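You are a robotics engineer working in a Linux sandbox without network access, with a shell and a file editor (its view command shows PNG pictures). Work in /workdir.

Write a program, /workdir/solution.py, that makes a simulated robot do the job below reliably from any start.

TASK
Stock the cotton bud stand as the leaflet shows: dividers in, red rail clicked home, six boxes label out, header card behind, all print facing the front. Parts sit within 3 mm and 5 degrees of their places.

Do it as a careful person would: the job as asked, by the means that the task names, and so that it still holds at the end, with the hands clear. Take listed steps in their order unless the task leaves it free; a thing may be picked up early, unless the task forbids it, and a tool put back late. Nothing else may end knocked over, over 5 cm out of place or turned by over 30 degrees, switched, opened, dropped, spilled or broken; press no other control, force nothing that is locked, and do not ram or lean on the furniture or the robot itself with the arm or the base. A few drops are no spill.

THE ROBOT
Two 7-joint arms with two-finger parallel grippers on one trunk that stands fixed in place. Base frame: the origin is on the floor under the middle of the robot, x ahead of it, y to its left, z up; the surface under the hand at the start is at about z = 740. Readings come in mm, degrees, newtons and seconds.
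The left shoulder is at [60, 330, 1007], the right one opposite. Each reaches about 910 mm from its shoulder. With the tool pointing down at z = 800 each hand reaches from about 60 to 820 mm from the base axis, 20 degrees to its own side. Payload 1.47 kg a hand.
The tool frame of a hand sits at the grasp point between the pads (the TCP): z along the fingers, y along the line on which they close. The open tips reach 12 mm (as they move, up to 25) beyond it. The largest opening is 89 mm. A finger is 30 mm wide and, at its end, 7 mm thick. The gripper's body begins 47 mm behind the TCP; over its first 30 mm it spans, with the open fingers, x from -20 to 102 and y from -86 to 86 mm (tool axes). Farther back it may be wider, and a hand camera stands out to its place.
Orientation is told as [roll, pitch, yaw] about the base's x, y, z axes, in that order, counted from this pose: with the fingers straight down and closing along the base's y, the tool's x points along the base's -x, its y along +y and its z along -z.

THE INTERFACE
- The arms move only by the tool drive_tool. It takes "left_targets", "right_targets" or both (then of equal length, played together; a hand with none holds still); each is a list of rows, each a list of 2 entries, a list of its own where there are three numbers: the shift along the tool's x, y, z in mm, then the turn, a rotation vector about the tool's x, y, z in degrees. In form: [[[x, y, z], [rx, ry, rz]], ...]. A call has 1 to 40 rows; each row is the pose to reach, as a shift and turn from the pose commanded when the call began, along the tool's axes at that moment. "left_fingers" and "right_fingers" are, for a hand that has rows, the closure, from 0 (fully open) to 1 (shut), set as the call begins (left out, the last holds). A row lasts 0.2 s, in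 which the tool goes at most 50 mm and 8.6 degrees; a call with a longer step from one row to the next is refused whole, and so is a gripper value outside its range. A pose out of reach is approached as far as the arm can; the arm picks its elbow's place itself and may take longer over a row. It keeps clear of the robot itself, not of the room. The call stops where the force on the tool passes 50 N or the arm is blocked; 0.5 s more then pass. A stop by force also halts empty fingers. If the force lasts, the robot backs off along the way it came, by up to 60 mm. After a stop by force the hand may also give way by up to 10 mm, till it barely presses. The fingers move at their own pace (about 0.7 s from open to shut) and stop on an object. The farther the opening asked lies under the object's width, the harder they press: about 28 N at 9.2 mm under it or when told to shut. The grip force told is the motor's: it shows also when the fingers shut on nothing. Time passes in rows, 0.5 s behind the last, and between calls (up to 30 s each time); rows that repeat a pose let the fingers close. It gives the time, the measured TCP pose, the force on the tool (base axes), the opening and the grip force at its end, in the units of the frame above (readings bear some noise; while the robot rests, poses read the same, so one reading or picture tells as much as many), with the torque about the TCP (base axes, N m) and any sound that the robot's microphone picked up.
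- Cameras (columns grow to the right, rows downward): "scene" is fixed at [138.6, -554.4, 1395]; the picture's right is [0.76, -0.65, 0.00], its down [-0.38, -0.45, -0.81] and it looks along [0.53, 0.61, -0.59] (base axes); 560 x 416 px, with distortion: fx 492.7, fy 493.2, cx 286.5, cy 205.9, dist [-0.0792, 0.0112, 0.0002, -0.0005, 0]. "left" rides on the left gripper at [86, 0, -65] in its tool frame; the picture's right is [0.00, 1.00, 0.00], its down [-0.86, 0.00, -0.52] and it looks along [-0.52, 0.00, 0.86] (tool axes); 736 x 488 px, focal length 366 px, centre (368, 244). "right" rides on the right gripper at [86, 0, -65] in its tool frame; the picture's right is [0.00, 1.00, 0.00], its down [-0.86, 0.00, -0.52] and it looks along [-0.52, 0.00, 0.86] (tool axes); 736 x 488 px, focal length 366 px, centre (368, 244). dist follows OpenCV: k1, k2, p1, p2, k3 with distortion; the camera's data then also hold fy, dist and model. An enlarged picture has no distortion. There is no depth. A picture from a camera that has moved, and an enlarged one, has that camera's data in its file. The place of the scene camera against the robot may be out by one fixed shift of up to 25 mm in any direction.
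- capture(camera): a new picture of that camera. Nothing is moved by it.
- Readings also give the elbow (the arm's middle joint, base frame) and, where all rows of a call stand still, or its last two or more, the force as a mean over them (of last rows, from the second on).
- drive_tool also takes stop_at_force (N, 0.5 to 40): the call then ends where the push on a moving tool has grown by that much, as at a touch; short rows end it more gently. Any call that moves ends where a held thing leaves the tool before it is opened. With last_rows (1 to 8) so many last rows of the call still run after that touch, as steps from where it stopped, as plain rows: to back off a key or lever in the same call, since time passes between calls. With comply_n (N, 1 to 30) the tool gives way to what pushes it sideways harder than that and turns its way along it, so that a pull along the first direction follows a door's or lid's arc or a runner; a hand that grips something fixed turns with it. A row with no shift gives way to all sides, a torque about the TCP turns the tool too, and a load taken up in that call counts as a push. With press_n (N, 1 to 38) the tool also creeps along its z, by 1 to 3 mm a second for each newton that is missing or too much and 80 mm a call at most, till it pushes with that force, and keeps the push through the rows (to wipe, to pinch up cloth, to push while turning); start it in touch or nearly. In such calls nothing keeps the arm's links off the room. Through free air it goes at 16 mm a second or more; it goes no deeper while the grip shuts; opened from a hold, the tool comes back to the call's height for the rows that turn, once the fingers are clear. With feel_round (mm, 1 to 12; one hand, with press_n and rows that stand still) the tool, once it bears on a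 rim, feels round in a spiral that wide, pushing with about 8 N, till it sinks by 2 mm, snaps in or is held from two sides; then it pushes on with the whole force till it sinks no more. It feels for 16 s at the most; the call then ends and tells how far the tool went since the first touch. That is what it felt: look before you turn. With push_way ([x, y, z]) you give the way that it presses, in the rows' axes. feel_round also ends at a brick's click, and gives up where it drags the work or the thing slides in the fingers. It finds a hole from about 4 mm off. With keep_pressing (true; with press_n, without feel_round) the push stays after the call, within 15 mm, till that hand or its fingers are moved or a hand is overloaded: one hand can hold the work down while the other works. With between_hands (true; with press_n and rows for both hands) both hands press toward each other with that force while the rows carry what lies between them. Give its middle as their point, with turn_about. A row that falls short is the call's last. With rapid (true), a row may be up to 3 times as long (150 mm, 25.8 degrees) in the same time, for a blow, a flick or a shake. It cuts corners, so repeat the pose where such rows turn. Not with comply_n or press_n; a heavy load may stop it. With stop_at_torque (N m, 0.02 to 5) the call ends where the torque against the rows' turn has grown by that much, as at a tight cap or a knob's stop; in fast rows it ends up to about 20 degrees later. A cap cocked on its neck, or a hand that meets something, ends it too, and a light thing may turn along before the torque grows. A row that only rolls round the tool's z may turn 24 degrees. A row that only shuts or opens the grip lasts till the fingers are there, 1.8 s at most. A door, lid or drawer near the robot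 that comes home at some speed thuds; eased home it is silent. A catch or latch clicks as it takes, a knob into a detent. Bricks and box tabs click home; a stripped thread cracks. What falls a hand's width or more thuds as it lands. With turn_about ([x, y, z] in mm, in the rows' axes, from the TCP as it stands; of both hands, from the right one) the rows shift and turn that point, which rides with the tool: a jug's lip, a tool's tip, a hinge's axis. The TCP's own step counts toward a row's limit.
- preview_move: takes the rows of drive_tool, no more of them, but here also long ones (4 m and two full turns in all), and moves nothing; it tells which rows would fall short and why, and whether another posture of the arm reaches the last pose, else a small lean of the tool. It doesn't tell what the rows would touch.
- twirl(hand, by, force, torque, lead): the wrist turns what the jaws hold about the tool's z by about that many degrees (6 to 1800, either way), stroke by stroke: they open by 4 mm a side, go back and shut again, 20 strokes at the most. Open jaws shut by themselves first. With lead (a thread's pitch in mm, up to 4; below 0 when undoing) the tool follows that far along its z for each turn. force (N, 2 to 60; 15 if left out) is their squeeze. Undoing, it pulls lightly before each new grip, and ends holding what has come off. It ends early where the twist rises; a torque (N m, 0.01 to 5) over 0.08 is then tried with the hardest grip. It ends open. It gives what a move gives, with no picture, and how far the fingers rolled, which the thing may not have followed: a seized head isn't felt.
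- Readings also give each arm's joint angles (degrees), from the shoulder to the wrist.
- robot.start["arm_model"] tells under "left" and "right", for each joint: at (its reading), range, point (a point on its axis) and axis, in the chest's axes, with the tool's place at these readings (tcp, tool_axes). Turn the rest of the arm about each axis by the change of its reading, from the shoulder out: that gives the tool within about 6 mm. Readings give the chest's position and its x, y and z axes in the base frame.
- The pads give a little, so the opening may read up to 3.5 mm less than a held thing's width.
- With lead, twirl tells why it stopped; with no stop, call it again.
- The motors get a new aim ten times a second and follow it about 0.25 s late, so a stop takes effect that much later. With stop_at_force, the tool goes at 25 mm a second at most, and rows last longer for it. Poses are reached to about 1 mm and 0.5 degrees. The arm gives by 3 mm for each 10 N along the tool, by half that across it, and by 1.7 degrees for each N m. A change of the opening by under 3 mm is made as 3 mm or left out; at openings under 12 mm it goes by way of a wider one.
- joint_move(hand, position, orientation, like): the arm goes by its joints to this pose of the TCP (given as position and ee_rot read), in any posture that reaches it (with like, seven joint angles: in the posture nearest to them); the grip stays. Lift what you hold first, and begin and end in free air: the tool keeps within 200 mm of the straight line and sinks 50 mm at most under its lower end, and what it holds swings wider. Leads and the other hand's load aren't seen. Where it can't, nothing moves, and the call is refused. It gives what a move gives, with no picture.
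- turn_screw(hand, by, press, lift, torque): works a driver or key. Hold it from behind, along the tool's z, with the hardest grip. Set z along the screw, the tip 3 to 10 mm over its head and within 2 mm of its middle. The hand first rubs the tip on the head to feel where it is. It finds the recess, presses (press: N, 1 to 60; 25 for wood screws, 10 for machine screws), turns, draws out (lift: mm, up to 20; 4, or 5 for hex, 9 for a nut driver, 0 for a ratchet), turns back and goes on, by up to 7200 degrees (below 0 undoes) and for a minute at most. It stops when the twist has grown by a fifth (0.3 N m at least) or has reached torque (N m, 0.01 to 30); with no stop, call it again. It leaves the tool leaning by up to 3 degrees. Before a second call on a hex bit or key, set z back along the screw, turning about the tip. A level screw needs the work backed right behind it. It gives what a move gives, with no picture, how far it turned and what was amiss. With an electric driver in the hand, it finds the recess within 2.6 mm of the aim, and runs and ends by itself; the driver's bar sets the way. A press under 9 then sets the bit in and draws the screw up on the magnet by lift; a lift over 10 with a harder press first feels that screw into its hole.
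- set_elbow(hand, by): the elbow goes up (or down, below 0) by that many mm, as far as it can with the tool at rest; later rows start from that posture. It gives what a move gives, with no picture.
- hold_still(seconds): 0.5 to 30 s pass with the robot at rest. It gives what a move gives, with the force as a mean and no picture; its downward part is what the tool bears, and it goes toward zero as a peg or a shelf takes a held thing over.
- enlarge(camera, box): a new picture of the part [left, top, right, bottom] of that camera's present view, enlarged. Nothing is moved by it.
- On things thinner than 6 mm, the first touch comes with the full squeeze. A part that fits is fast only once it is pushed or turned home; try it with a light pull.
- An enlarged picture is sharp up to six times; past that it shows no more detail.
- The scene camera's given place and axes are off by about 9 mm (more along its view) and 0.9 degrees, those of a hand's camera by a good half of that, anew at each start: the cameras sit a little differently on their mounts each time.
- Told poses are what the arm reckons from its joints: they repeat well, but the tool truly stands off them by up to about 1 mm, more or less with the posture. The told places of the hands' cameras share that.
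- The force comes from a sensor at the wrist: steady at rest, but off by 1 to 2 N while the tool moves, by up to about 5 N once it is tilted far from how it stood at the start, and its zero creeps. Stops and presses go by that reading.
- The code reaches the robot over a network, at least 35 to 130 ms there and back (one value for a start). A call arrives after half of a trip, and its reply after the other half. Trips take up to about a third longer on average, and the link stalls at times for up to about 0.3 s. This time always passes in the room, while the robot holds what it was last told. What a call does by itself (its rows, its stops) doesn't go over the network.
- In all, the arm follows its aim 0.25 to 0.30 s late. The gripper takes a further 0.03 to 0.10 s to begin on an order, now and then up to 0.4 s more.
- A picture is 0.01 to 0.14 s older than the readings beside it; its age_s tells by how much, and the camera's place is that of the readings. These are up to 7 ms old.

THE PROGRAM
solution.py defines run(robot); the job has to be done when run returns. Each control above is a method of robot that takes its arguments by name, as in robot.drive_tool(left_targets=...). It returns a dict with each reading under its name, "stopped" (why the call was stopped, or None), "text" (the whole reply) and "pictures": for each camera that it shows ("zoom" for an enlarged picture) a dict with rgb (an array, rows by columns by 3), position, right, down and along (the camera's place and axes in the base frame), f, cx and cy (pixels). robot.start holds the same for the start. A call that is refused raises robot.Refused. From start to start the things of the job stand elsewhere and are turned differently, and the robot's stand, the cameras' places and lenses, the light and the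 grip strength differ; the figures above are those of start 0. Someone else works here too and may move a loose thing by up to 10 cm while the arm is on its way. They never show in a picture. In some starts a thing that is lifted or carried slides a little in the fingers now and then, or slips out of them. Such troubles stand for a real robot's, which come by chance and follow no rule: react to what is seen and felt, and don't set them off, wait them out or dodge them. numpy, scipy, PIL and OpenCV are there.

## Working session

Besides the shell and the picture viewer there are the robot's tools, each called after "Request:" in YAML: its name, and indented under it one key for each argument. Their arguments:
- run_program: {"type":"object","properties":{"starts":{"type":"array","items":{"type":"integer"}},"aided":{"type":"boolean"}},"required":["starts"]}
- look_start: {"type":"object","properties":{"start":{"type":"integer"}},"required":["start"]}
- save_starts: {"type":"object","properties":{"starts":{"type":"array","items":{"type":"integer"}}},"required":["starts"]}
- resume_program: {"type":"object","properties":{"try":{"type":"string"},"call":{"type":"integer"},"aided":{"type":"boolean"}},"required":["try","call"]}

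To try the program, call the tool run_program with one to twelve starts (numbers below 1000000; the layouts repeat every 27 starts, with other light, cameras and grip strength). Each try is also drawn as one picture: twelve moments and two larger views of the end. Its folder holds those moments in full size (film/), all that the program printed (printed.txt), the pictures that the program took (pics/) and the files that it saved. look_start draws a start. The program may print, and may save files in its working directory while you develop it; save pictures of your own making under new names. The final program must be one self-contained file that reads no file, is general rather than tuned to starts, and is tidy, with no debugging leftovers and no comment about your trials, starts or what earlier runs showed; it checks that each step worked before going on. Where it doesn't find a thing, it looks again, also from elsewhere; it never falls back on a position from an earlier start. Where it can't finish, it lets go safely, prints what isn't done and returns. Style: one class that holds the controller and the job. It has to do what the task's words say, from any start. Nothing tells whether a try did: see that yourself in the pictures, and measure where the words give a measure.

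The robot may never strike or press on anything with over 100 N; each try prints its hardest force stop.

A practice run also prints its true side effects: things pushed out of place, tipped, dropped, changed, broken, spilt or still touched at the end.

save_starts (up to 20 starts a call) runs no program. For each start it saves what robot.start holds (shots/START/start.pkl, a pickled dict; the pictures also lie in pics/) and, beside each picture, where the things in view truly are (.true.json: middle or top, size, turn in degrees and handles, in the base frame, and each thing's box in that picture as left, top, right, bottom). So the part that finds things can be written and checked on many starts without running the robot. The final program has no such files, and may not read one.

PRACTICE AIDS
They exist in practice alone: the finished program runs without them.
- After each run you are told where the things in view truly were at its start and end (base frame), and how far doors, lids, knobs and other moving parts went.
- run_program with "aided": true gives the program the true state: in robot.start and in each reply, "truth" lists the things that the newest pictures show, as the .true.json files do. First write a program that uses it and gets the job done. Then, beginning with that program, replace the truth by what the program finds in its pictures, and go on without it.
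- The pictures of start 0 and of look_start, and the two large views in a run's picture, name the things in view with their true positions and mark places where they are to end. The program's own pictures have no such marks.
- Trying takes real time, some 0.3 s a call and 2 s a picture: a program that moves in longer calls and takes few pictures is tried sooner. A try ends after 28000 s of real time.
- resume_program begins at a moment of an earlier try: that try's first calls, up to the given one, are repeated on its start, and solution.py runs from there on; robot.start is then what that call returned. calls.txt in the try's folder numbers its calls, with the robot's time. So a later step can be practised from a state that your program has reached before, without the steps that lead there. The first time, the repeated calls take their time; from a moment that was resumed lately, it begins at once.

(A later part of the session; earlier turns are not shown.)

```bash
cd /workdir && cat src/c_vision.py src/d_finding.py
```

```text
    # ---- Pictures ----

    def picture(self, hand, focus=None):
        """A view from a hand at rest, enlarged around the focus points if there are any."""
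        tool = self.tool(hand)
        if focus is None:
            shot = self.robot.capture(camera=hand)['pictures'][hand]
        else:
            lens = self.robot.start['pictures'][hand]
            plain = Record(camera=tool @ self.mount[hand], f=lens['f'], centre=(lens['cx'], lens['cy']))
            pixels, size = self.project(plain, focus)[0], np.array(lens['rgb'].shape[1::-1])
            half = size / 2 * np.clip((np.ptp(pixels, axis=0) / size).max() * 1.1, 0.2, 1)
            middle = np.clip((pixels.min(0) + pixels.max(0)) / 2, half, size - half)
            box = np.r_[middle - half, middle + half].round().astype(int).tolist()
            shot = self.robot.enlarge(camera=hand, box=box)['pictures']['zoom']
        white = self.white.setdefault(hand, np.median(shot['rgb'].reshape(-1, 3), axis=0) + 1)
        other = OTHER[hand]
        hands = [gripper(self.opening(hand)).solids[:9] @ inv(tool),
                 gripper(self.opening(other)).solids @ inv(self.tool(other))]
        return Record(hand=hand, tool=tool, camera=tool @ self.mount[hand], f=shot['f'],
                      centre=np.array([shot['cx'], shot['cy']]) - 0.5,
                      image=(shot['rgb'] / white).astype(np.float32),
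                      hands=np.vstack(hands) - (0, 0, 0, 2.0), maps={})

    def look(self, hand, target, eye, spin=0):
        self.aim(hand, np.asarray(target, float), np.asarray(eye, float), spin)
        self.settle()
        return self.picture(hand)

    @staticmethod
    def project(view, points):
        """The pixels of points, and their depths."""
        seen = (points - view.camera[:3, 3]) @ view.camera[:3, :3]
        depth = np.maximum(seen[..., 2], 1)
        return seen[..., :2] / depth[..., None] * view.f + view.centre, depth

    @staticmethod
    def framed(view, pixels, border=4):
        return ((pixels > border) & (pixels < np.array(view.image.shape[1::-1]) - border - 1)).all(-1)

    def screens(self, group):
        """The solids of all known things that are not in a group."""
        names = [thing.name for thing in group]
        return solids_of(thing for thing in self.things.values() if not thing.lost and thing.name not in names)

    def sight(self, thing, view, solids, stride=1):
        """The edge points of a thing that no solid hides, and how each should look in the view.

        Where both faces of an edge show well, the one that looks more upward is the brighter one;
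        but not on a dark thing.
        """
        model, eye, axes = thing.model, view.camera[:3, 3], thing.pose[:3, :3]
        local, sides, colour = model.points[::stride], model.sides[::stride], model.colour[::stride]
        slant = (sides * unit(carry(inv(thing.pose), eye) - local)[:, None]).sum(2).min(1)[:, None]
        crease, across = slant > 0, sides[:, 1] - sides[:, 0]
        fall = np.sign((-across @ axes[2]).round(1)) * (colour != DARK).any(1)
        outward = np.where(crease, across * fall[:, None], model.outward[::stride])
        points = carry(thing.pose, local)
        (pixels, along, across), (depth, _, _) = self.project(view, points + 0.1 * np.array(
            [0 * local, model.along[::stride], outward]) @ axes.T)
        along, across, least = along - pixels, across - pixels, 0.015 * view.f / depth
        normal = unit(along[:, ::-1] * (-1, 1))
        facing = (normal * across).sum(1)
        keep = (depth > 20) & (np.linalg.norm(along, axis=1) > least) & (np.abs(facing) > least)
        keep[keep] = ~hidden(points[keep], eye, solids)
        return Record(local=local[keep], points=points[keep], pixels=pixels[keep],
                      normal=(normal * np.sign(facing)[:, None])[keep], ridge=model.ridge[::stride][keep],
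                      colour=np.where(crease, GREY * (slant > 0.06), colour)[keep])

    def match(self, view, seen, reach):
        """Looks for each edge point within reach pixels across its edge: offsets and strengths."""
        steps = np.arange(-reach - 3, reach + 3.1, 0.5)
        across = seen.pixels[:, None] + seen.normal[:, None] * steps[:, None]
        along = seen.normal[:, None, ::-1] * (-1, 1)
        profile = np.mean([cv2.remap(view.image, (across + k * along).astype(np.float32), None,
                                     cv2.INTER_CUBIC, borderMode=cv2.BORDER_REPLICATE)
                           for k in (-1.5, 0, 1.5)], axis=0)
        slope = -2 * ndimage.gaussian_filter1d(profile, 1.4, axis=1, order=1, mode='nearest')
        bend = -5 * ndimage.gaussian_filter1d(profile, 1.8, axis=1, order=2, mode='nearest')
        signed = (np.where(seen.ridge[:, None, None], bend, slope) * seen.colour[:, None]).sum(2)
        response = np.where(seen.colour.any(1)[:, None], signed, np.sqrt((slope ** 2).mean(2)))
        response /= 0.3 + 0.7 * profile.mean((1, 2))[:, None]
        before, here, after = response[:, 4:-6], response[:, 5:-5], response[:, 6:-4]
        steps = steps[5:-5]
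        peaks = np.where((here >= before) & (here > after) & (here > 0), here, 0)
        best = np.argmax(np.sqrt(peaks) * np.exp(-0.5 * (steps / reach) ** 2), axis=1)
        a, b, c, strength = (v[np.arange(len(best)), best] for v in (before, here, after, peaks))
        offset = steps[best] + np.clip(0.25 * (a - c) / np.minimum(a - 2 * b + c, -1e-6), -0.5, 0.5)
        return offset, strength

    def fit(self, things, views, reaches=(5, 3, 2, 2), loose=None, hints=None):
        """Moves things, and a little the cameras, till the things' edges lie on those in the views.

        Each thing comes with its slack: the spread of six small steps about its pivot. Loose is
        the same for each camera. With hints, one for each view of how the things seem moved in it,
        a step common to all cameras is sought too. Gives the views with their cameras moved. Each
        thing's score is then the share of its visible edge points that were found.
        """
        loose = [(0.3, 0.06)] * len(views) if loose is None else loose
        spread = np.concatenate([thing.slack for thing in things] + [np.repeat(s, 3) for s in loose]
                                + [np.repeat((8, 1) if hints else (1e-4, 1e-4), 3)])
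        steps = np.zeros((len(things) + len(views) + 1, 6))
        origins, cameras = [thing.pose @ shift(*thing.pivot) for thing in things], [v.camera for v in views]
        views = [Record(**vars(view)) for view in views]
        for view, step, hint in zip(views, steps[len(things):], hints or ()):
            step[:] = to_step(inv(hint @ view.camera) @ view.camera)
            view.camera = inv(hint) @ view.camera
        others = self.screens(things)
        for reach in reaches:
            solids = np.vstack([others, solids_of(things)])
            pairs = []
            for (i, thing), (j, view) in product(enumerate(things), enumerate(views)):
                seen = self.sight(thing, view, np.vstack([solids, view.hands]))
                inside = self.framed(view, seen.pixels)
                if inside.any():
                    seen = Record(**{key: value[inside] for key, value in vars(seen).items()})
                    offset, strength = self.match(view, seen, reach)
                    pairs.append(Record(i=i, j=j, seen=seen, strength=strength,
                                        goal=seen.pixels + seen.normal * offset[:, None]))
            for _ in range(3):
                normal, right = np.diag(spread ** -2.0), -steps.ravel() / spread ** 2
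                for pair in pairs:
                    thing, view = things[pair.i], views[pair.j]
                    point = carry(inv(view.camera) @ thing.pose, pair.seen.local)
                    flat, n = point[:, :2] / point[:, 2:], pair.seen.normal
                    pair.miss = ((pair.goal - view.centre - flat * view.f) * n).sum(1)
                    pair.leeway = np.maximum(0.45 * view.f / point[:, 2], 1)
                    pull = np.column_stack([n, -(flat * n).sum(1)]) * view.f / point[:, 2:]
                    own = pull @ view.camera[:3, :3].T @ thing.pose[:3, :3]
                    rows = np.zeros((len(n), len(steps), 6))
                    rows[:, pair.i] = np.c_[own, np.radians(np.cross(pair.seen.local - thing.pivot, own))]
                    rows[:, -1] = rows[:, len(things) + pair.j] = -np.c_[pull, np.radians(np.cross(point, pull))]
                    rows = rows.reshape(len(n), -1)
                    weight = np.clip(pair.strength / 0.08 - 0.2, 0, 1) / (1 + (pair.miss * 4 / reach) ** 2)
                    normal += rows.T @ (rows * weight[:, None])
                    right += rows.T @ (pair.miss * weight)
                steps += np.linalg.solve(normal, right).reshape(-1, 6)
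                for thing, origin, step in zip(things, origins, steps):
                    thing.pose = origin @ from_step(step) @ shift(*-thing.pivot)
                for view, camera, step in zip(views, cameras, steps[len(things):]):
                    view.common = from_step(steps[-1])
                    view.camera = camera @ view.common @ from_step(step)
        for i, thing in enumerate(things):
            found = [(p.strength > 0.02) & (np.abs(p.miss) < p.leeway) for p in pairs if p.i == i]
            thing.count = sum(map(len, found))
            thing.score = sum(map(np.sum, found)) / (thing.count + 5)
        return views

    def printed(self, thing, views):
        """Above zero if the views show a thing's print where it should be, below zero if it is missing."""
        total, solids = 0.0, np.vstack([self.screens([thing]), solids_of([thing])])
        for view, mark in product(views, thing.model.prints):
            points, eye = carry(thing.pose, mark.points), view.camera[:3, 3]
            pixels = self.project(view, points)[0]
            shown = self.framed(view, pixels) & ~hidden(points, eye, np.vstack([solids, view.hands]))
            shown = shown.reshape(2, -1).all(0)
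            if shown.any() and unit(eye - points[0]) @ thing.pose[:3, :3] @ mark.normal > 0.2:
                u, v = pixels.reshape(2, -1, 2)[:, shown].round().astype(int).T
                on, off = view.image[v, u].mean(0)
                contrast = (on - off) @ mark.colour / (0.1 + (on + off).mean() / 2)
                total += shown.mean() * (np.clip(contrast / 0.14, 0, 2) - 1)
        return total

    def right_way_round(self, thing, views, doubt=0.45):
        """A thing's pose, turned over if its print speaks for that by more than the doubt."""
        poses = [thing.pose @ turn(axis, 180, thing.model.middle) for axis in (0 * X, Z, X, Y)]
        return poses[np.argmax([self.printed(moved(thing, pose=pose), views) - doubt * (pose is not poses[0])
                                for pose in poses])]

    @staticmethod
    def edge_maps(view, colour, blur):
        """For twelve directions, how near each pixel lies to an edge of that colour and direction, up to 120."""
        key = tuple(colour), blur
        if key not in view.maps:
            smooth = cv2.GaussianBlur(view.image, (0, 0), 0.8)
            light = 0.3 + 0.7 * cv2.blur(smooth.mean(2), (7, 7))
            channel = smooth @ (colour if np.any(colour) else GREY).astype(np.float32)
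            du, dv = (cv2.Sobel(channel, -1, *order) / -8 / light for order in ((1, 0), (0, 1)))
            maps = []
            for angle in np.radians(np.arange(12) * 30):
                c, s = float(np.cos(angle)), float(np.sin(angle))
                facing = du * c + dv * s
                strength = (facing if np.any(colour) else np.abs(facing)) - np.abs(du * s - dv * c)
                strength = np.clip(strength / 0.05 - 0.1, 0, 1)
                strength = cv2.dilate(strength, np.ones((2 * (blur // 2) + 1,) * 2, np.uint8))
                strength = cv2.GaussianBlur(strength, (0, 0), blur * 0.5)
                maps.append(strength - 0.7 * cv2.blur(strength, (8 * blur + 9,) * 2))
            view.maps[key] = (np.array(maps) * 120).round().astype(np.int8)
        return view.maps[key]

    def scan(self, things, views, plane, places, angles, step, solids=np.zeros((0, 8, 4))):
        """Tries things as one group at many places and angles in a plane.

        Gives, for the best angles at the best places, a score and the move that brings them there.
        """
        found, middle = [], places.mean(0)
        offsets = (places - middle) @ plane[:3, :2].T
        for angle in angles:
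            group = [moved(thing, plane @ shift(*middle) @ turn(Z, angle) @ inv(plane)) for thing in things]
            blocking = np.vstack([solids_of(group), solids])
            total, inside, count = np.zeros(len(places)), np.zeros(len(places)), 0
            for thing, view in product(group, views):
                stride = round(np.sqrt(len(thing.model.points)) / 5)
                seen = self.sight(thing, view, np.vstack([blocking, view.hands]), stride)
                range_to = np.linalg.norm(carry(plane, (*middle, 0)) - view.camera[:3, 3])
                blur = min((1, 2, 3, 5, 8), key=lambda b: abs(b - 0.7 * step * view.f / range_to))
                x, y, z = (np.float32(carry(inv(view.camera), seen.points).T[..., None])
                           + np.float32((offsets @ view.camera[:3, :3]).T[:, None]))
                scale, (rows, columns) = np.float32(view.f) / np.maximum(z, 1), view.image.shape[:2]
                u, v = ((w * scale + np.float32(c + 0.5)).astype(np.int32) for w, c in zip((x, y), view.centre))
                framed = (u > 4) & (u < columns - 5) & (v > 4) & (v < rows - 5)
                way = np.round(np.degrees(np.arctan2(*seen.normal.T[::-1])) / 30).astype(np.int32) % 12
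                cells = ((way[:, None] * rows + v) * columns + u) * framed
                for colour in set(map(tuple, seen.colour)):
                    own = (seen.colour == colour).all(1)
                    total += (self.edge_maps(view, np.array(colour), blur).take(cells[own]) * framed[own]).sum(0)
                inside += framed.sum(0)
                count += len(way)
            scores = total / np.maximum(inside, 0.5 * count + 1)
            best = np.argmax(scores)
            found.append((scores[best], plane @ shift(*places[best]) @ turn(Z, angle) @ inv(plane)))
        scores = np.array([score for score, _ in found])
        peaks = scores == ndimage.maximum_filter1d(scores, 5, mode='nearest')
        return sorted((hit for hit, peak in zip(found, peaks) if peak), key=lambda hit: -hit[0])[:3]

    # ---- Finding things ----

    @staticmethod
    def thing(kind, pose=np.eye(4), name=None, rest=None):
        """A thing that stands on the table, or in a rest."""
        lean = 2.0 if kind in ('divider', 'card', 'rail') else 0.15
        return Record(name=name or kind, kind=kind, model=SHAPES[kind], pose=pose, rest=rest, lost=False,
                      astray=False, sought=0, missed=(), count=0, score=0.0, pivot=np.zeros(3),
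                      slack=np.array([10, 10, 0.5, lean, 0.15, 5]))

    def group(self, thing):
        """A thing, and with it the rest that it is or stands in, and what else stands in that."""
        rest = thing.rest or thing.name
        return [thing] + [other for other in self.things.values()
                          if other is not thing and rest in (other.name, other.rest)]

    def warm(self, view, points, within):
        """Which points lie, in the view, within so many mm of something wooden, red or yellow."""
        if 'warm' not in view.maps:
            red, _, blue = cv2.split(cv2.blur(view.image, (3, 3)))
            cool = (red - blue < 0.11 * (red + blue + 0.2)).astype(np.uint8)
            view.maps['warm'] = cv2.distanceTransform(cool, cv2.DIST_L2, 3)
        pixels, depth = self.project(view, points)
        framed = self.framed(view, pixels)
        u, v = (pixels * framed[:, None]).astype(int).T
        return framed & (view.maps['warm'][v, u] < within * view.f / depth)

    def search(self, group, views, area, yaws, mark=None, tries=12):
        """Finds copies of a group of things that stands at the origin, in an area of the table.

        A mark (height, mm) narrows the search to where warm colour shows that near the group's axis.
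        """
        hits, plane = [], shift(z=TABLE)
        group = [moved(thing, plane) for thing in group]
        for x, y in product(*(np.arange(low, high, 100) for low, high in area)):
            places = block(np.arange(x, x + 100, 4.0), np.arange(y, y + 100, 4.0), [TABLE + 40])
            aside = [(np.abs(self.project(v, places.mean(0))[0] / v.centre - 1).max(), i) for i, v in enumerate(views)]
            seeing = [views[i] for off, i in sorted(aside)[:2] if off < 1.1]
            if mark and seeing:
                places[:, 2] = TABLE + mark[0]
                places = places[np.any([self.warm(view, places, mark[1]) for view in seeing], axis=0)]
            if seeing and len(places):
                hits += self.scan(group, seeing, plane, places[:, :2], yaws, 4)
        for view in views:
            view.maps.clear()
        found = [[moved(thing, move) for thing in group] for _, move in sorted(hits, key=lambda hit: -hit[0])[:tries]]
        for copies in found:
            self.fit(copies, views, (6, 4, 3, 2, 2))
        return sorted(found, key=lambda copies: -sum(thing.score for thing in copies))

    def refine(self, group, views, span=9, twist=4, plane=None):
        """Copies of things that stand together, moved by up to span mm if the views show them better so."""
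        step = max(1.5, span / 25)
        hits = self.scan(group, views, levelled(group[0].pose) if plane is None else plane, grid(span, step),
                         np.linspace(-twist, twist, 9 if twist < 10 else 25), step, self.screens(group))
        results = []
        for move, bonus in [(np.eye(4), 0.04)] + [(move, 0) for _, move in hits[:2]]:
            copies = [moved(thing, move, slack=np.minimum(thing.slack, (1, 3, 3, 3, 3, 2))) for thing in group]
            self.fit(copies, views, (7, 5, 3, 2, 2))
            results.append((np.average([c.score for c in copies], weights=[c.count + 1 for c in copies]) + bonus, copies))
        return self.seat(max(results, key=lambda result: result[0])[1], views)

    def seat(self, group, views):
        """Fits once more the parts of a group that stand in a rest, now with their feet in its slots."""
        rests = {thing.name: thing for thing in group}
        parts = [thing for thing in group if thing.rest in rests]
        for part in parts:
            rest = rests[part.rest].pose
            own = inv(rest) @ part.pose
            slot = np.sign(own[1, 3]) * REST_SLOT * (part.rest == 'card rest')
            twist = np.degrees(np.arctan(own[1, 0] / own[0, 0]))
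            top = carry(part.pose, part.model.corners.max(0) * Z)
            part.pose = upright(rest @ shift(own[0, 3], slot, own[2, 3]) @ turn(Z, -twist) @ frame(*own[:3, :3].T, 0 * X))
            _, aside, high = carry(inv(part.pose), top)
            part.pose = part.pose @ turn(X, -np.degrees(np.arctan2(aside, high)))
            part.slack = part.slack * (1, 0, 1, 1, 1, 0) + (0, 0.2, 0, 0, 0, 0.1)
        if parts:
            self.fit(group, views, (3, 2, 2))
            for part in parts:
                part.slack = part.slack * (1, 0, 1, 1, 1, 0) + (0, 10, 0, 0, 0, 5)
        return group

    def calibrate(self, hand, views):
        """Corrects where a camera sits on its hand, from views of the stand; tells if that worked."""
        stand = self.thing('stand', levelled(self.things['stand'].pose))
        stand.slack[2] = 0.3
        hints = [self.scan([stand], [view], stand.pose, grid(28, 2), np.arange(-4, 4.1), 2)[0][1]
                 for view in views]
        correction = self.fit([stand], views, (7, 5, 3, 2, 2), hints=hints)[0].common
        if stand.score < 0.8:
            return False
        self.things['stand'] = stand
        self.mount[hand] = self.mount[hand] @ correction
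        return True

    def overview(self):
        """Views of the whole table from both hands, from other places after each setback."""
        views = []
        for hand, (ahead, aside, back) in product(HANDS, ((650, 190, (150, -60)), (640, 450, (80, 50)))):
            target = np.array([ahead, aside * SIDE[hand], TABLE])
            eye = target + (-back[0] - 70 * (self.setbacks % 3), (60 * (self.setbacks % 2) - back[1]) * SIDE[hand], 500)
            views.append(self.look(hand, target, eye))
        return views

    def find_stand(self, views):
        """Finds the stand, in each camera's views apart, as the cameras do not agree yet."""
        found = [stand for hand in HANDS for stand, in self.search(
            [self.thing('stand')], [view for view in views if view.hand == hand],
            ((500, 860), (-200, 300)), np.arange(-125, -54, 2.5), tries=3) if stand.score > 0.7]
        if not found:
            raise RuntimeError('the stand is not to be seen')
        self.things['stand'] = max(found, key=lambda stand: stand.score * stand.count)

    def calibrate_hands(self):
        middle = carry(self.things['stand'].pose, (0, 0, 40))
        for hand in HANDS:
            places = (-110, (-110, 60, 260)), (-35, (-40, -20, 290)), (35, (-160, 120, 230)), (110, (-80, 20, 270))
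            if hand not in self.calibrated:
                views = [self.look(hand, middle, middle + np.multiply(eye, (1, SIDE[hand], 1)), spin)
                         for spin, eye in places]
                if not self.calibrate(hand, views):
                    raise RuntimeError(f'the {hand} camera does not show the stand well')
                self.calibrated.append(hand)
                self.watch(hand)

    def watch(self, hand):
        """Puts a hand beside the stand, out of the other one's way, with the stand in its view."""
        middle = carry(self.things['stand'].pose, (0, 0, 50))
        back, aside, up = ((230, 330, 310), (290, 290, 270), (170, 350, 350))[self.setbacks // 2 % 3]
        self.aim(hand, middle, middle + (-back, aside * SIDE[hand], up), 180)
        if self.opening(hand) < 80 and not self.holds(hand):
            self.fingers(hand, FULL_OPENING)

    def find_parts(self, views):
        """Finds the leaflet, the rests and the parts."""
        def best(group, area, yaws, mark=None, tries=12, least=0.7):
            found = self.search(group, views, area, yaws, mark, tries)
            if not found or found[0][-1].score < least:
                raise RuntimeError(f'the {group[-1].name} is not to be seen')
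            self.things.update({thing.name: thing for thing in self.seat(found[0], views)})

        area, (x, y) = ((360, 960), (-560, 740)), self.things['stand'].pose[:2, 3]
        best([self.thing('leaflet')], ((x + 150, x + 350), (y - 130, y + 170)), np.arange(-110, -69, 4), None, 4, 0.45)
        boxes = []
        for box, in self.search([self.thing('box', shift(-20))], views, area, np.arange(0, 360, 12), (76, 4), 30):
            if box.score > 0.65 and distance(centre(box), solids_of(boxes + [self.things['stand']])) > 15:
                boxes.append(moved(box, name=f'box {len(boxes) + 1}'))
        if len(boxes) < 6:
            raise RuntimeError('not all boxes are to be seen')
        self.things.update({box.name: box for box in boxes[:6]})
        for kind, name, pose, yaws, mark in (
                ('rail', 'rail', shift(z=5), np.arange(-180, 0, 2), (20, 8)),
                ('card', 'card', shift(0, REST_SLOT, 6), np.arange(0, 360, 4), (30, 35)),
                ('divider', 'right divider', shift(z=6), np.arange(0, 360, 5), (30, 15))):
            best([self.thing(kind + ' rest'), self.thing(kind, pose, name, kind + ' rest')], area, yaws, mark)
            self.things[name].pose = self.right_way_round(self.things[name], views)
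        slot = self.things['card rest'].pose @ shift(0, -REST_SLOT, 6)
        copies = [self.refine([self.thing('divider', slot @ turn(Z, yaw), 'left divider', 'card rest')], views, 3, 1)[0]
                  for yaw in (0, 180)]
        self.things['left divider'] = max(copies, key=lambda copy: copy.score)
        left, right = self.things['card rest'].pose[1, 3] + 140, self.things['divider rest'].pose[1, 3] - 75
        self.fences = [block((280, 1200), (left, 1200), (TABLE, TABLE + 140)),
                       block((280, 1200), (-1200, right), (TABLE, TABLE + 110))]

    def take_stock(self):
        self.things = {}
        views = self.overview()
        self.find_stand(views)
        self.calibrate_hands()
        for view in views:
            view.camera = view.tool @ self.mount[view.hand]
        self.find_parts(views)
        self.surveyed = True
        self.note(*self.things.values())
```

```bash
cd /workdir && cat src/f_hands.py src/h_job.py
```

```text
    # ---- Taking and putting ----

    def grab(self, plan):
        """Goes to a part, makes sure of where it and its neighbours are, and closes the fingers on it."""
        hand, part, grasp = plan.hand, plan.part, plan.grasp
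        self.note('plan', part.name, hand, plan.cost, grasp.depth, grasp.width, to_step(grasp.tool))
        (self.go_home if part.astray else self.watch)(OTHER[hand])
        self.fingers(hand, plan.take.opening)
        self.travel(hand, plan.take.tools[0], plan.take.posture)
        self.settle()
        views = [self.picture(hand)]
        copies = self.refine(self.group(part), views)
        self.note('close look', *copies)
        if copies[0].score < 0.55:
            part.lost = True
            raise RuntimeError(f'the {part.name} is not where it was')
        for copy in copies:
            if copy.score > 0.55:
                self.things[copy.name].pose = copy.pose
        for other in self.things.values():
            if other.kind == 'box' and other is not part and self.setbacks < 3:
                copy = moved(other)
                self.fit([copy], views, (4, 2, 2))
                if copy.count > 90 and copy.score < 0.3:
                    other.lost = True
                    raise RuntimeError(f'the {other.name} is not where it was')
        take = self.plan_take(hand, part, grasp, self.approaches(part, plan.anyhow), self.obstacles(hand, part.name), room=1.0)
        if take is None:
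            raise RuntimeError(f'the way to the {part.name} is not free')
        self.move(hand, take.tools[0], pace=8, opening=take.opening)
        self.pinch(hand, part, grasp, take)
        return take

    def pinch(self, hand, part, grasp, take):
        """Goes in from before a part and closes the fingers on it; comes back out where that fails."""
        before, tool = take.tools[:2]
        if grasp.depth < 6:
            longer = fingertip(grasp.width) - fingertip(take.opening)
            there = (self.drive(hand, tool @ shift(z=-8), pace=4, touch=4)
                     and not self.drive(hand, tool @ shift(z=longer + 4), pace=0.6, touch=3))
            there = there and carry(inv(tool), self.tool(hand)[:3, 3])[2] > longer - 2
            self.drive(hand, self.aimed[hand] @ shift(z=-longer - 0.5), pace=2)
        else:
            there = self.drive(hand, tool, pace=4, touch=4)
        if there and self.close_on(hand, part, grasp, take.way.lean):
            return
        part.missed += (grasp.tool[:3, 3],)
        self.fingers(hand, take.opening)
        self.drive(hand, before, pace=6, touch=8)
        raise RuntimeError(f'the fingers did not close on the {part.name}')

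    def close_on(self, hand, part, grasp, lean=0):
        """Closes the fingers, gently on a box; tells whether they hold the part.

        A box that is met askew may stay so or come straight; the width held tells which.
        """
        skews = np.radians(np.linspace(0, abs(lean), 6))
        widths = grasp.width * (np.cos(skews) + 1 / np.cos(skews)) / 2 + grasp.depth * np.tan(skews)
        for opening in np.arange(widths[-1] - 4, grasp.width - 8, -3.5) if part.kind == 'box' else [0]:
            self.fingers(hand, opening)
            if self.state[hand + '_grip_force'] > 11:
                break
        width = self.state[hand + '_grip_width']
        wedge = part.kind == 'divider' and grasp.width > 4
        if not max(2, grasp.width - 3 - 8 * wedge) < width < widths[-1] + 3 + 3 * wedge:
            return False
        skew = turn(X, np.sign(lean) * np.degrees(np.interp(width, widths, skews)), 60 * Z)
        self.held = Record(hand=hand, part=part, grasp=Record(**dict(vars(grasp), tool=skew @ grasp.tool)))
        return True

    def lift(self, plan):
        take = self.grab(plan)
        plan.part.rest = None
        self.move(plan.hand, take.tools[2], pace=5, touch=15 if plan.part.astray else None)

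    def let_go(self, held, opening):
        if self.held is held:
            self.held = None
        self.fingers(held.hand, opening)
        self.move(held.hand, self.aimed[held.hand] @ shift(z=-held.grasp.depth - 14), pace=5)

    def way_for_held(self, ways):
        """How the part, as it is held now, can go along one of these ways; or None."""
        held = self.held
        return self.way_for(held.hand, held.part.kind, held.grasp, ways, self.obstacles(held.hand, arm=False), 1)

    def set_down(self, put=None):
        """Sets the held part down on the table, as planned if it is still held so."""
        hand, part = self.held.hand, self.held.part
        put = (put and self.way_for_held([put.way])) or self.way_for_held(self.spots(part))
        if put is None:
            raise RuntimeError(f'there is no room to set the {part.name} down')
        self.travel(hand, put.tools[0], put.posture)
        self.drive(hand, shift(z=-6) @ put.tools[1], pace=2, touch=4)
        self.lay(part, put.way.poses[-1])
        self.let_go(self.held, put.opening)

    def slide_card(self):
        """Uncovers the divider beside the card: the card goes along its slot and up onto the slot's end."""
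        card = self.things['card']

        def poses():
            rest = self.things['card rest'].pose
            slot = rest @ shift(y=carry(inv(rest), card.pose[:3, 3])[1]) @ turn(Z, 180 * (rest[0, 0] < 0))
            start = inv(slot) @ upright(card.pose)
            own = turn(Z, 180 * (start[0, 0] < 0))
            tilted = turn(Y, -np.degrees(np.arctan2(24, 93))) @ shift(100) @ own
            return [slot @ step for step in (shift(z=8) @ start, shift(start[0, 3] - 96, 0, 14) @ tilted,
                                             shift(10, 0, 14) @ tilted, shift(10, 0, 6.8) @ tilted)]

        plan = self.plan('left', card, [Record(poses=poses(), cost=0)], routed=False)
        if plan is None:
            raise RuntimeError('the card is out of reach')
        self.grab(plan)
        card.slack = card.slack + (0, 0, 1.5, 0, 2, 0)
        for pose, pace in zip(poses(), (3, 3, 6, 2)):
            self.move('left', pose @ plan.grasp.tool, pace)
        self.let_go(self.held, 18)
        self.settle()
        for copy in self.refine(self.group(card), [self.picture('left')], 4, 2):
            self.note('slid', copy)
            if copy.score > 0.75:
                self.things[copy.name].pose = copy.pose

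    def sight_stand(self, hand, focus=()):
        """Finds the stand as this hand reckons; gives its view, and the other hand's made to agree."""
        self.settle()
        stand = self.things['stand']
        views = [self.picture(hand), self.picture(OTHER[hand], np.vstack([carry(stand.pose, stand.model.corners), *focus]))]
        for span in (14, 110):
            whole, = self.refine([stand], views, span, span / 4)
            agreed = self.fit([whole], views, (5, 3, 2, 2), [FIXED, LOOSE])
            self.note('stand', span, whole, to_step(inv(views[1].camera) @ agreed[1].camera))
            if whole.score > 0.62:
                bare = moved(whole, model=Record(**dict(vars(SHAPES['stand']), solids=stand.model.solids)))
                agreed = self.fit([bare], agreed, (2, 2), [FIXED, (0.1, 0.02)])
                stand.pose = bare.pose if gap(bare.pose, whole.pose)[0] < 1.5 else whole.pose
                return agreed
        stand.lost = True
        raise RuntimeError('the stand is not where it was')

    def regard(self, views):
        """Finds how the held part sits in the fingers; the first view is the holding hand's."""
        tool, part, grasp = self.tool(self.held.hand), self.held.part, self.held.grasp
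        closing = np.abs(grasp.tool[:3, 1])
        loose = moved(part, pivot=grasp.tool[:3, 3], slack=np.r_[5 - 4.7 * closing, 0.2 + 3.8 * closing])
        for span, twist in ((24, 16), (50, 60)):
            held, = self.refine([loose], views, span, twist, tool @ turn(X, 90))
            self.fit([held], views, (3, 2, 2), [FIXED, (0.3, 0.05)])
            self.note('measured', self.things['stand'], held, to_step(inv(part.pose) @ held.pose))
            if held.score > 0.55:
                part.pose = self.right_way_round(held, views)
                self.held.grasp = Record(**dict(vars(grasp), tool=inv(part.pose) @ tool))
                return
        raise RuntimeError(f'the {part.name} is not to be seen in the hand')

    def measure(self):
        """Finds anew where the stand is and how the held part sits in the fingers."""
        part = self.held.part
        self.regard(self.sight_stand(self.held.hand, [carry(part.pose, part.model.corners)]))

    def way_in(self, slot):
        put = self.way_for_held(self.ways_into(slot))
        if put is None:
            raise RuntimeError(f'the {self.held.part.name} cannot be brought to its place as it is held')
        return put

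    def feel(self, hand, tools, across=None):
        """Follows poses till something stops the way down; a stop to the side moves the way over.

        A plate that bears on the rim of its slot is rubbed across it once, so that it drops in.
        """
        bias = self.aimed[hand] @ inv(tools[0])
        for before, tool in zip(tools, tools[1:]):
            sideways = abs((tool - before)[2, 3]) < 0.5
            if self.drive(hand, bias @ tool, pace=0.6 if sideways else 1.5, touch=4):
                continue
            if sideways:
                bias = shift(*(self.aimed[hand] - bias @ tool)[:2, 3]) @ bias
                continue
            if across is None or (self.tool(hand) - tools[-1])[2, 3] < 10:
                return
            self.note('rub', self.tool(hand)[2, 3] - tools[-1][2, 3])
            self.play(hand, [shift(*across * np.sin(angle) - 1.4 * Z) @ self.aimed[hand]
                             for angle in np.linspace(0, 2 * np.pi, 25)])
            if not self.drive(hand, bias @ tool, pace=1.5, touch=4):
                return

    def insert(self, slot):
        """Brings the held part over its place and feels it in, a little aside if it does not go."""
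        hand, part = self.held.hand, self.held.part
        put = self.way_in(slot)
        for _ in range(3):
            self.travel(hand, put.tools[0], put.posture)
            if self.setbacks or self.at_home(OTHER[hand]):
                self.watch(OTHER[hand])
            self.measure()
            put = self.way_in(slot)
            if gap(self.tool(hand), put.tools[0])[0] < 15:
                break
        for tool in put.tools[:put.way.mouth + 1]:
            self.move(hand, tool, pace=4, touch=5)
        for attempt, aside in enumerate((0, 0, 1, -1, 2, -2)):
            if attempt or slot.kind != 'box':
                self.measure()
                put = self.way_in(slot)
            offset = shift(*put.way.poses[-1][:3, 1] * aside * 0.6)
            mouth, *inside = [offset @ tool for tool in put.tools[put.way.mouth:-1]]
            self.move(hand, mouth, pace=4, touch=8)
            if slot.kind != 'box':
                self.trim(hand, mouth, carry(inv(self.held.grasp.tool), slot.lead))
            across = put.way.poses[-1][:3, 1] * RUB[slot.kind] if slot.kind in RUB else None
            self.feel(hand, [mouth] + inside + [shift(z=-4) @ inside[-1]], across)
            left = self.tool(hand)[2, 3] - inside[-1][2, 3]
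            self.note('stopped', left, to_step(inv(self.things['stand'].pose @ slot.place) @ part.pose))
            if left < (3.5 if slot.kind == 'box' else 6):
                break
            self.move(hand, shift(z=mouth[2, 3] - self.tool(hand)[2, 3]) @ self.aimed[hand], pace=4)
        else:
            raise RuntimeError(f'the {part.name} does not go in')
        if slot.kind == 'rail':
            self.click_home(hand)
        self.lay(part, self.things['stand'].pose @ slot.place)
        slot.part = part
        self.let_go(self.held, put.opening)
        if not self.admit(slot, self.sight_stand(hand, [carry(part.pose, part.model.corners)])):
            raise RuntimeError(f'the {part.name} does not sit in its place')

    def click_home(self, hand):
        """Presses the held rail down ever harder, till a light pull no longer lifts it."""
        for force in (18, 28, 40):
            self.drive(hand, shift(z=-25) @ self.aimed[hand], pace=1, touch=force)
            if not self.drive(hand, shift(z=4) @ self.aimed[hand], pace=0.5, touch=3):
                return
        raise RuntimeError('the rail does not click home')

    def card_stretch(self, stand):
        """How far the left arm has to reach, at best, to put the card into a stand that stands so."""
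        tools = np.array([grasp.tool for grasp in grasps('card') if grasp.depth > 25 and grasp.tool[2, 3] > 165
                          and grasp.tool[2, 2] < -0.7 and abs(grasp.tool[0, 3]) < 70])
        poses = self.ways_into(self.slots[-1], stand)[0].poses
        return np.max([self.stretch('left', pose @ tools) for pose in poses], axis=0).min()

    def draw_stand(self):
        """Pulls the left end of a stand nearer, behind its rail, till the card's slot is within reach."""
        stand = self.things['stand']
        first = stand.pose
        for _ in range(3):
            if self.card_stretch(stand.pose) < WRIST_REACH - 11:
                return
            around = joined([(thing.model, thing.pose) for thing in self.things.values() if thing is not stand])
            poses = [stand.pose]
            while (self.card_stretch(poses[-1]) > WRIST_REACH - 16 and gap(poses[-1], first)[0] < 38
                   and clearance(SHAPES['stand'], poses[-1:], around) > 6):
                poses.append(poses[-1] @ turn(Z, 0.5, 208 * X))
            if len(poses) < 3:
                return
            self.watch('right')
            self.fingers('left', 0)
            around = self.obstacles('left')
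            for spin in (180, 0):
                hook = shift(-135, GROOVE_Y + 19, LOW_FLOOR + 29) @ turn(Z, spin) @ frame(*TOOL_DOWN, 0 * X)
                above = shift(z=30) @ stand.pose @ hook
                posture = self.posture_for('left', [above, stand.pose @ hook, poses[-1] @ hook], around)
                if posture is not None:
                    break
            else:
                raise RuntimeError('the stand is out of reach')
            self.travel('left', above, posture)
            self.sight_stand('left')
            if gap(stand.pose, poses[0])[0] > 4:
                continue
            self.move('left', poses[0] @ hook, pace=4, touch=4)
            self.play('left', [pose @ shift(y=-3) @ hook for pose in poses], touch=25)
            self.note('pulled', len(poses), self.force('left'))
            stand.pose = poses[-1]
            self.drive('left', shift(*3 * stand.pose[:3, 1]) @ self.tool('left'), pace=3)
            self.move('left', shift(z=40) @ self.aimed['left'], pace=8)
            self.sight_stand('left')

    # ---- The job ----

    def sits(self, slot, views):
        """The pose in the stand of a slot's part if the views show it in its place, print to the front; or None."""
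        part, place, foot = slot.part, self.things['stand'].pose @ slot.place, 12 * Z
        slack = (2, 2, 2, 1, 1, 1) if part.kind == 'box' else (2, 0.3, 2, 1, 1, 0.2)
        seen, = self.refine([moved(part, pose=place, pivot=foot, slack=np.array(slack))], views, 1.5, 2,
                            place @ shift(*foot) @ turn(Y, 90))
        self.note('check', seen, to_step(inv(place) @ seen.pose), self.printed(seen, views))
        mm, degrees = gap(place @ shift(*part.model.middle), self.right_way_round(seen, views) @ shift(*part.model.middle))
        return slot.place @ inv(place) @ seen.pose if seen.score > 0.55 and mm < 3.4 and degrees < 4 else None

    def admit(self, slot, views):
        """Makes a slot's part one with the stand if the views show it in its place; tells whether they do."""
        slot.sits = self.sits(slot, views)
        slot.part.lost = slot.sits is None
        if slot.part.lost:
            self.things[slot.part.name] = slot.part
        else:
            self.things.pop(slot.part.name, None)
        self.restock()
        return not slot.part.lost

    def restock(self):
        self.things['stand'].model = stocked([(slot.part.model, slot.sits) for slot in self.slots if slot.sits is not None])

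    def fetch(self, slot):
        """Picks up a part for a slot, or does what has to come first; a part that went astray goes first."""
        parts = [thing for thing in self.things.values() if thing.kind == slot.kind]
        for some in [[part] for part in parts if part.astray] + [[part for part in parts if not part.astray]]:
            plan = self.choose(some, self.ways_into(slot))
            if plan:
                return self.lift(plan)
            for part in sorted(some, key=lambda part: centre(part)[0]):
                if part.rest == 'card rest' and part.kind == 'divider' and self.things['card'].pose[2, 2] > 0.99:
                    return self.slide_card()
                ways = self.spots(part) if part.kind == 'box' else [Record(poses=[shift(z=120) @ part.pose], cost=0)]
                plan = self.choose([part], ways, 25, anyhow=True)
                if plan:
                    self.lift(plan)
                    return self.set_down(plan.put) if part.kind == 'box' else None
        raise RuntimeError(f'no {slot.kind} can be brought to its place')

    def fill(self, slot):
        """Gets a part into a slot, changing the hold on it till one serves."""
        if slot is self.slots[3] and not self.held and self.setbacks < 3:
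            self.draw_stand()
        for _ in range(7):
            if not self.held:
                self.fetch(slot)
            elif self.way_for_held(self.ways_into(slot)):
                return self.insert(slot)
            elif slot.kind == 'box':
                self.set_down()
            else:
                self.hand_over(slot)
        raise RuntimeError(f'no hold on a {slot.kind} serves')

    def inspect(self):
        """Looks the stocked stand over from both sides; a box or card that is not in its place counts as lost."""
        for hand in HANDS:
            self.watch(hand)
        views = self.sight_stand('left')
        for slot in self.slots[3:]:
            slot.sits = None
            self.restock()
            self.admit(slot, views)
        self.inspected = True

    def advance(self):
        """Does the next step of the job; tells whether the job is done."""
        if not self.surveyed:
            self.take_stock()
            return False
        for slot in self.slots:
            if slot.part and slot.sits is None:
                slot.part.lost = True
        for thing in list(self.things.values()):
            if thing.lost:
                self.find_again(thing)
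        for slot in self.slots:
            if slot.sits is None:
                self.inspected = False
                self.fill(slot)
                return False
        if not self.inspected:
            self.inspect()
            return False
        for hand in HANDS:
            self.go_home(hand)
        return True

    def give_up(self):
        """Sets down what is held, takes the hands clear, and tells what is not done."""
        if self.held:
            with suppress(RuntimeError, self.robot.Refused):
                self.set_down()
        if self.held:
            with suppress(RuntimeError, self.robot.Refused):
                self.drive(self.held.hand, shift(z=-500) @ self.aimed[self.held.hand], pace=5, touch=4)
                self.let_go(self.held, min(self.held.grasp.width + 14, 88))
        for hand in HANDS:
            with suppress(RuntimeError, self.robot.Refused):
                self.go_home(hand)
        print('Not done:', ', '.join(slot.kind for slot in self.slots if slot.sits is None) or 'the last look')

    def work(self):
        """Does step after step, and tries again after a setback, but not without end."""
        for _ in range(50):
            try:
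                if self.setbacks:
                    self.back_off()
                if self.advance():
                    print('The stand is stocked.')
                    return
                self.setbacks = 0
            except (RuntimeError, self.robot.Refused) as trouble:
                print(f'Setback: {trouble}.')
                self.setbacks += 1
                if self.setbacks > 7:
                    break
        self.give_up()

    def note(self, *things):
        pass


def run(robot):
    Stocker(robot).work()
```

```bash
cd /workdir && cat src/e_planning.py
```

```text
    # ---- Planning a grasp for both ends of a trip ----

    @staticmethod
    def places():
        """The places in the stand, in the leaflet's order, each with the ways that lead into it.

        A way lists the part's poses in the stand's frame, from above the place to where it is let
        go; at its mouth, the part's lead is about to enter. Long plates enter with a corner first.
        Leaning forward on the way leaves the fingers room behind a box, and spares the arm some reach.
        """
        def slot(kind, place, ways, lead=0 * X):
            return Record(kind=kind, place=place, ways=ways, lead=lead, part=None, sits=None)

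        def way(place, steps, mouth, lead=0 * X):
            poses = [shift(x, y, z - place[2, 3]) @ place @ turn(Y, -tilt, lead) for x, y, z, tilt in steps]
            return [Record(poses=poses, mouth=mouth, cost=0)]

        slots = []
        for x in (LANE / 2, -LANE / 2):
            place = shift(x, -1.6, DIVIDER_SEAT) @ turn(Z, 90)
            steps = [(0, y, z, 0) for y, z in ((-3.5, HIGH_FLOOR + 28), (-3.5, HIGH_FLOOR + 3), (-3.5, LOW_FLOOR - 3),
                                               (0, LOW_FLOOR - 3), (0, DIVIDER_SEAT))]
            slots.append(slot('divider', place, way(place, steps, 1), 30 * X))
        place, lead = shift(0, GROOVE_Y, RAIL_SEAT), -169 * X
        steps = ((4.5, -6, LOW_FLOOR + 26, 3.6), (4.5, -6, LOW_FLOOR + 3, 3.6), (4.5, 0, LOW_FLOOR + 3, 3.6),
                 (4.5, 0, LOW_FLOOR - 4, 3.6), (-3, 0, LOW_FLOOR - 4, 3.6), (-2.8, 0, LOW_FLOOR - 6, 0),
                 (-2.6, 0, RAIL_SEAT + 1, 0))
        slots.append(slot('rail', place, way(place, steps, 2, lead), lead))
        for front, back, floor, wall, over in ((1.15, 48.6, HIGH_FLOOR, RIB, DIVIDER_SEAT + 108),
                                               (GROOVE_Y + 3, -20.05, LOW_FLOOR, RAIL_SEAT + 32 - LOW_FLOOR, 98)):
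            for x in (0, -LANE - 0.1, LANE + 0.1):
                ways = []
                for lean in (0, 3, 6, 8, 10, 12, 16, 20, 24):
                    overhang = wall * np.tan(np.radians(lean))
                    play = max((back - front - 43 - overhang) / 2, 0.9)
                    steps = [(play, over + 20), (play, over)] + [(play, floor + 2), (-1, floor + 2)] * int(overhang > 2.5)
                    poses = [shift(x, front + overhang + y, z) @ turn(X, lean) @ shift(y=21.5)
                             for y, z in steps + [(steps[-1][0], floor)]]
                    if overhang < 4.3:
                        ways.append(Record(poses=poses, mouth=1, cost=(lean + 2 * overhang) / 7))
                slots.append(slot('box', shift(x, (front + back) / 2, floor), ways))
        place, lead = shift(0, CARD_Y, CARD_SEAT), -100 * X
        steps = ((2.5, 0, HIGH_FLOOR + 95, 2), (2.5, 0, HIGH_FLOOR + 3, 2), (2.5, 0, HIGH_FLOOR - 4, 2),
                 (-1.5, 0, HIGH_FLOOR - 4, 2), (-1.5, 0, HIGH_FLOOR - 5, 0), (0, 0, CARD_SEAT, 0))
        ways = way(place, steps, 1, lead)
        ways[0].poses[0] = ways[0].poses[0] @ turn(X, 12)
        return slots + [slot('card', place, ways, lead)]

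    def ways_into(self, slot, stand=None):
        stand = self.things['stand'].pose if stand is None else stand
        return [Record(**dict(vars(way), poses=[stand @ pose for pose in way.poses])) for way in slot.ways]

    def spots(self, part):
        """Ways to set a part down on free table near the stand: a box upright or on one end, a plate leaning low."""
        stand, taken, ways = self.things['stand'].pose, [], []
        stances = {(0, 0): 0, (0, 90): 5, (0, -90): 5} if part.kind == 'box' else {
            (lean, tilt): 4 - abs(lean) / 20 for lean in (-80, -50, 0, 50, 80) for tilt in (0, 90, 180, 270)}
        around = joined([(thing.model, thing.pose) for thing in self.things.values() if thing is not part]
                        + [(bulk(self.fences, 1e4), np.eye(4))])
        places = block(np.arange(360, 700, 20), np.arange(-400, 540, 20), [TABLE])
        room = distance(places + 8 * Z, around.solids)
        costs = (np.linalg.norm(places - centre(part), axis=1) / 300 + np.abs(places - stand[:3, 3])[:, 1] / 200
                 + places[:, 0] / 300 - np.minimum(room, 110) / 30)
        for i in np.argsort(costs):
            if room[i] > 45 and len(taken) < 4 and all(np.linalg.norm(places[i] - other) > 90 for other in taken):
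                taken.append(places[i])
                for yaw, ((lean, tilt), price) in product(np.arange(-180, 180, 30), stances.items()):
                    pose = frame(*levelled(stand)[:3, :3].T, places[i]) @ turn(Z, yaw) @ turn(X, lean) @ turn(Y, tilt)
                    pose = pose @ shift(*-part.model.middle)
                    pose = shift(z=TABLE - carry(pose, part.model.corners)[:, 2].min()) @ pose
                    if clearance(part.model, [pose], around, 25) >= 22:
                        ways.append(Record(poses=[shift(z=22) @ pose, pose], mouth=0,
                                           cost=costs[i] - costs.min() + (price or abs(yaw) / 60)))
        return ways

    def approaches(self, part, anyhow):
        """The poses in which the fingers meet a part and lift it, clear of the stand if it is in there.

        Anyhow, they may meet a far box askew, as if it leaned toward the robot.
        """
        found, rise, stand = [], LIFT[part.kind], joined([(SHAPES['stand'], self.things['stand'].pose)])
        while part.astray and rise < 70 and clearance(part.model, [shift(z=rise) @ part.pose], stand) < 0:
            rise += 10
        for lean in (0, 5, -5, 10, -10, 15, -15, 20, -20) if anyhow and part.kind == 'box' and not part.astray else [0]:
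            pose = (part.pose if part.astray else upright(part.pose)) @ turn(X, lean, 60 * Z)
            found.append(Record(poses=[pose, shift(z=rise) @ pose], lean=lean, cost=abs(lean) / 5))
        return found

    def effort(self, hand, way, tools, reach=WRIST_REACH):
        """What a way costs with each of these grasps; infinite where the arm is too short or would come from below."""
        stretch = np.max([self.stretch(hand, pose @ tools) for pose in way.poses], axis=0)
        heights = np.array([pose[2] @ tools for pose in way.poses])
        lowest = (heights[..., :3] @ BODY_CORNERS.T + heights[..., 3:]).min((0, -1))
        tilt = np.degrees(np.arccos(np.clip(-heights[-1, ..., 2], -1, 1)))
        cost = way.cost + tilt / 40 + np.maximum(stretch - 620, 0) / 25
        return np.where((stretch < reach) & (tilt < 92) & (lowest > TABLE), cost, np.inf)

    def plan_take(self, hand, thing, grasp, ways, around, budget=np.inf, room=3.0):
        """The cheapest free way to close the fingers on a part with this grasp, or None.

        A grasp by the very tips is for a plate that lies flat; they then go down to what it lies on.
        """
        own, stub = joined([(thing.model, thing.pose)]), 5 * (grasp.depth < 6)
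        for way in ways:
            cost = float(self.effort(hand, way, grasp.tool, UTMOST_REACH))
            tool, lifted = (pose @ grasp.tool for pose in way.poses)
            if cost >= budget or clearance(gripper(grasp.width, stub), [tool], around) < room:
                continue
            for spare in (22, 32, 45, 14, 10) if thing.kind == 'box' else (20, 14, 10, 7):
                opening = min(grasp.width + spare, 88)
                mover, before = gripper(opening, stub), tool @ shift(z=-grasp.depth - 22)
                deepest = tool @ shift(z=(fingertip(grasp.width) - fingertip(opening)) * (stub > 0))
                entry = between(before, deepest, 10, 5)[::-1]
                if (clearance(gripper(opening), [tool], own) >= min(4, spare / 2.5)
                        and clearance(mover, entry[:1], around) >= room
                        and clearance(mover, entry + [before, lifted], around) >= room):
                    return Record(way=way, tools=[before, tool, lifted], opening=opening,
                                  cost=cost + (spare < 20) * 0.4 + (spare < 10) * 2)
        return None

    def plan_put(self, hand, kind, grasp, ways, around, budget=np.inf, room=3.0):
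        """The cheapest free way to bring a part so held to its place, or None."""
        costs = [float(self.effort(hand, way, grasp.tool, UTMOST_REACH)) for way in ways]
        for i in np.argsort(costs)[:12]:
            if costs[i] >= budget:
                break
            tools = [pose @ grasp.tool for pose in ways[i].poses]
            if clearance(gripper(grasp.width), tools[::-1], around) < room + 0.5:
                continue
            away = tools[-1] @ shift(z=-grasp.depth - 14)
            wanted = 14 + int(150 * abs(tools[-1][2, 1])) * (kind == 'box')
            for spare in (wanted, 22, 14, 10, 7) if kind == 'box' else (14, 10):
                opening = min(grasp.width + min(spare, wanted), 88)
                if clearance(gripper(opening), between(away, tools[-1], 12, 5), around) >= room - 0.5:
                    return Record(way=ways[i], tools=tools + [away], opening=opening, cost=costs[i] + (spare < 10) * 0.3)
        return None

    def way_for(self, hand, kind, grasp, ways, around, room):
        """The like, with a posture in which the arm gets along it."""
        put = self.plan_put(hand, kind, grasp, ways, around, room=room)
        if put:
            put.posture = self.posture_for(hand, put.tools, around)
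        return put if put and put.posture is not None else None

    def connects(self, hand, part, grasp, take, put, around):
        """Whether there is a route from where a part is lifted to where it is put, and to a part astray at all."""
        bulk_ = joined([(gripper(grasp.width), np.eye(4)), (part.model, inv(grasp.tool))])
        lifted = Record(hand=hand, pose=take.tools[-1], joints=self.follow(hand, take.posture, take.tools, around),
                        loaded=True, bulk=bulk_)
        pose, joints = self.home(hand)
        empty = Record(hand=hand, pose=pose, joints=joints, loaded=False, bulk=gripper(take.opening))
        return (self.route(lifted, put.tools[0], put.posture, around)
                and (not part.astray or self.route(empty, take.tools[0], take.posture, self.obstacles(hand, arm=False))))

    def plan(self, hand, part, ways, budget=12.0, anyhow=False, routed=True):
        """The cheapest grasp with which a hand can take a part and bring it along one of the ways, or None."""
        options, around, best = grasps(part.kind, anyhow), self.obstacles(hand, part.name, arm=False), None
        tools = np.array([grasp.tool for grasp in options])
        approaches = self.approaches(part, anyhow)
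        taking = np.min([self.effort(hand, way, tools) for way in approaches], axis=0)
        putting = np.full(len(options), np.inf)
        near = taking < budget
        for way in ways:
            putting[near] = np.minimum(putting[near], self.effort(hand, way, tools[near]))
        prices = np.array([grasp.cost for grasp in options])
        for missed in part.missed:
            prices += 2 * (np.linalg.norm(tools[:, :3, 3] - missed, axis=1) < 30)
        least = prices + taking + putting
        failures = 0
        for i in np.argsort(least):
            if least[i] >= budget or failures > 50:
                break
            grasp = options[i]
            take = self.plan_take(hand, part, grasp, approaches, around, budget - prices[i] - putting[i])
            put = take and self.plan_put(hand, part.kind, grasp, ways, around, budget - prices[i] - take.cost)
            if not put:
                continue
            take.posture, put.posture = (self.posture_for(hand, each.tools, around) for each in (take, put))
            if take.posture is None or put.posture is None:
                failures += 1
                continue
            spin = abs(take.posture[6]) + abs(put.posture[6]) + abs(take.posture[6] - put.posture[6])
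            cost = prices[i] + take.cost + put.cost + spin / 30
            if cost < budget:
                if routed and not self.connects(hand, part, grasp, take, put, around):
                    failures += 7
                    continue
                best, budget = Record(hand=hand, part=part, grasp=grasp, take=take, put=put, anyhow=anyhow, cost=cost), cost - 0.1
        return best

    def choose(self, parts, ways, budget=12.0, anyhow=False):
        """The cheapest plan for any of these parts; no hand reaches far over to the other one's side."""
        best = None
        for part, hand in product(parts, HANDS):
            if SIDE[hand] * (centre(part) - self.things['stand'].pose[:3, 3])[1] > -130:
                best = self.plan(hand, part, ways, best.cost if best else budget, anyhow) or best
        return best
```

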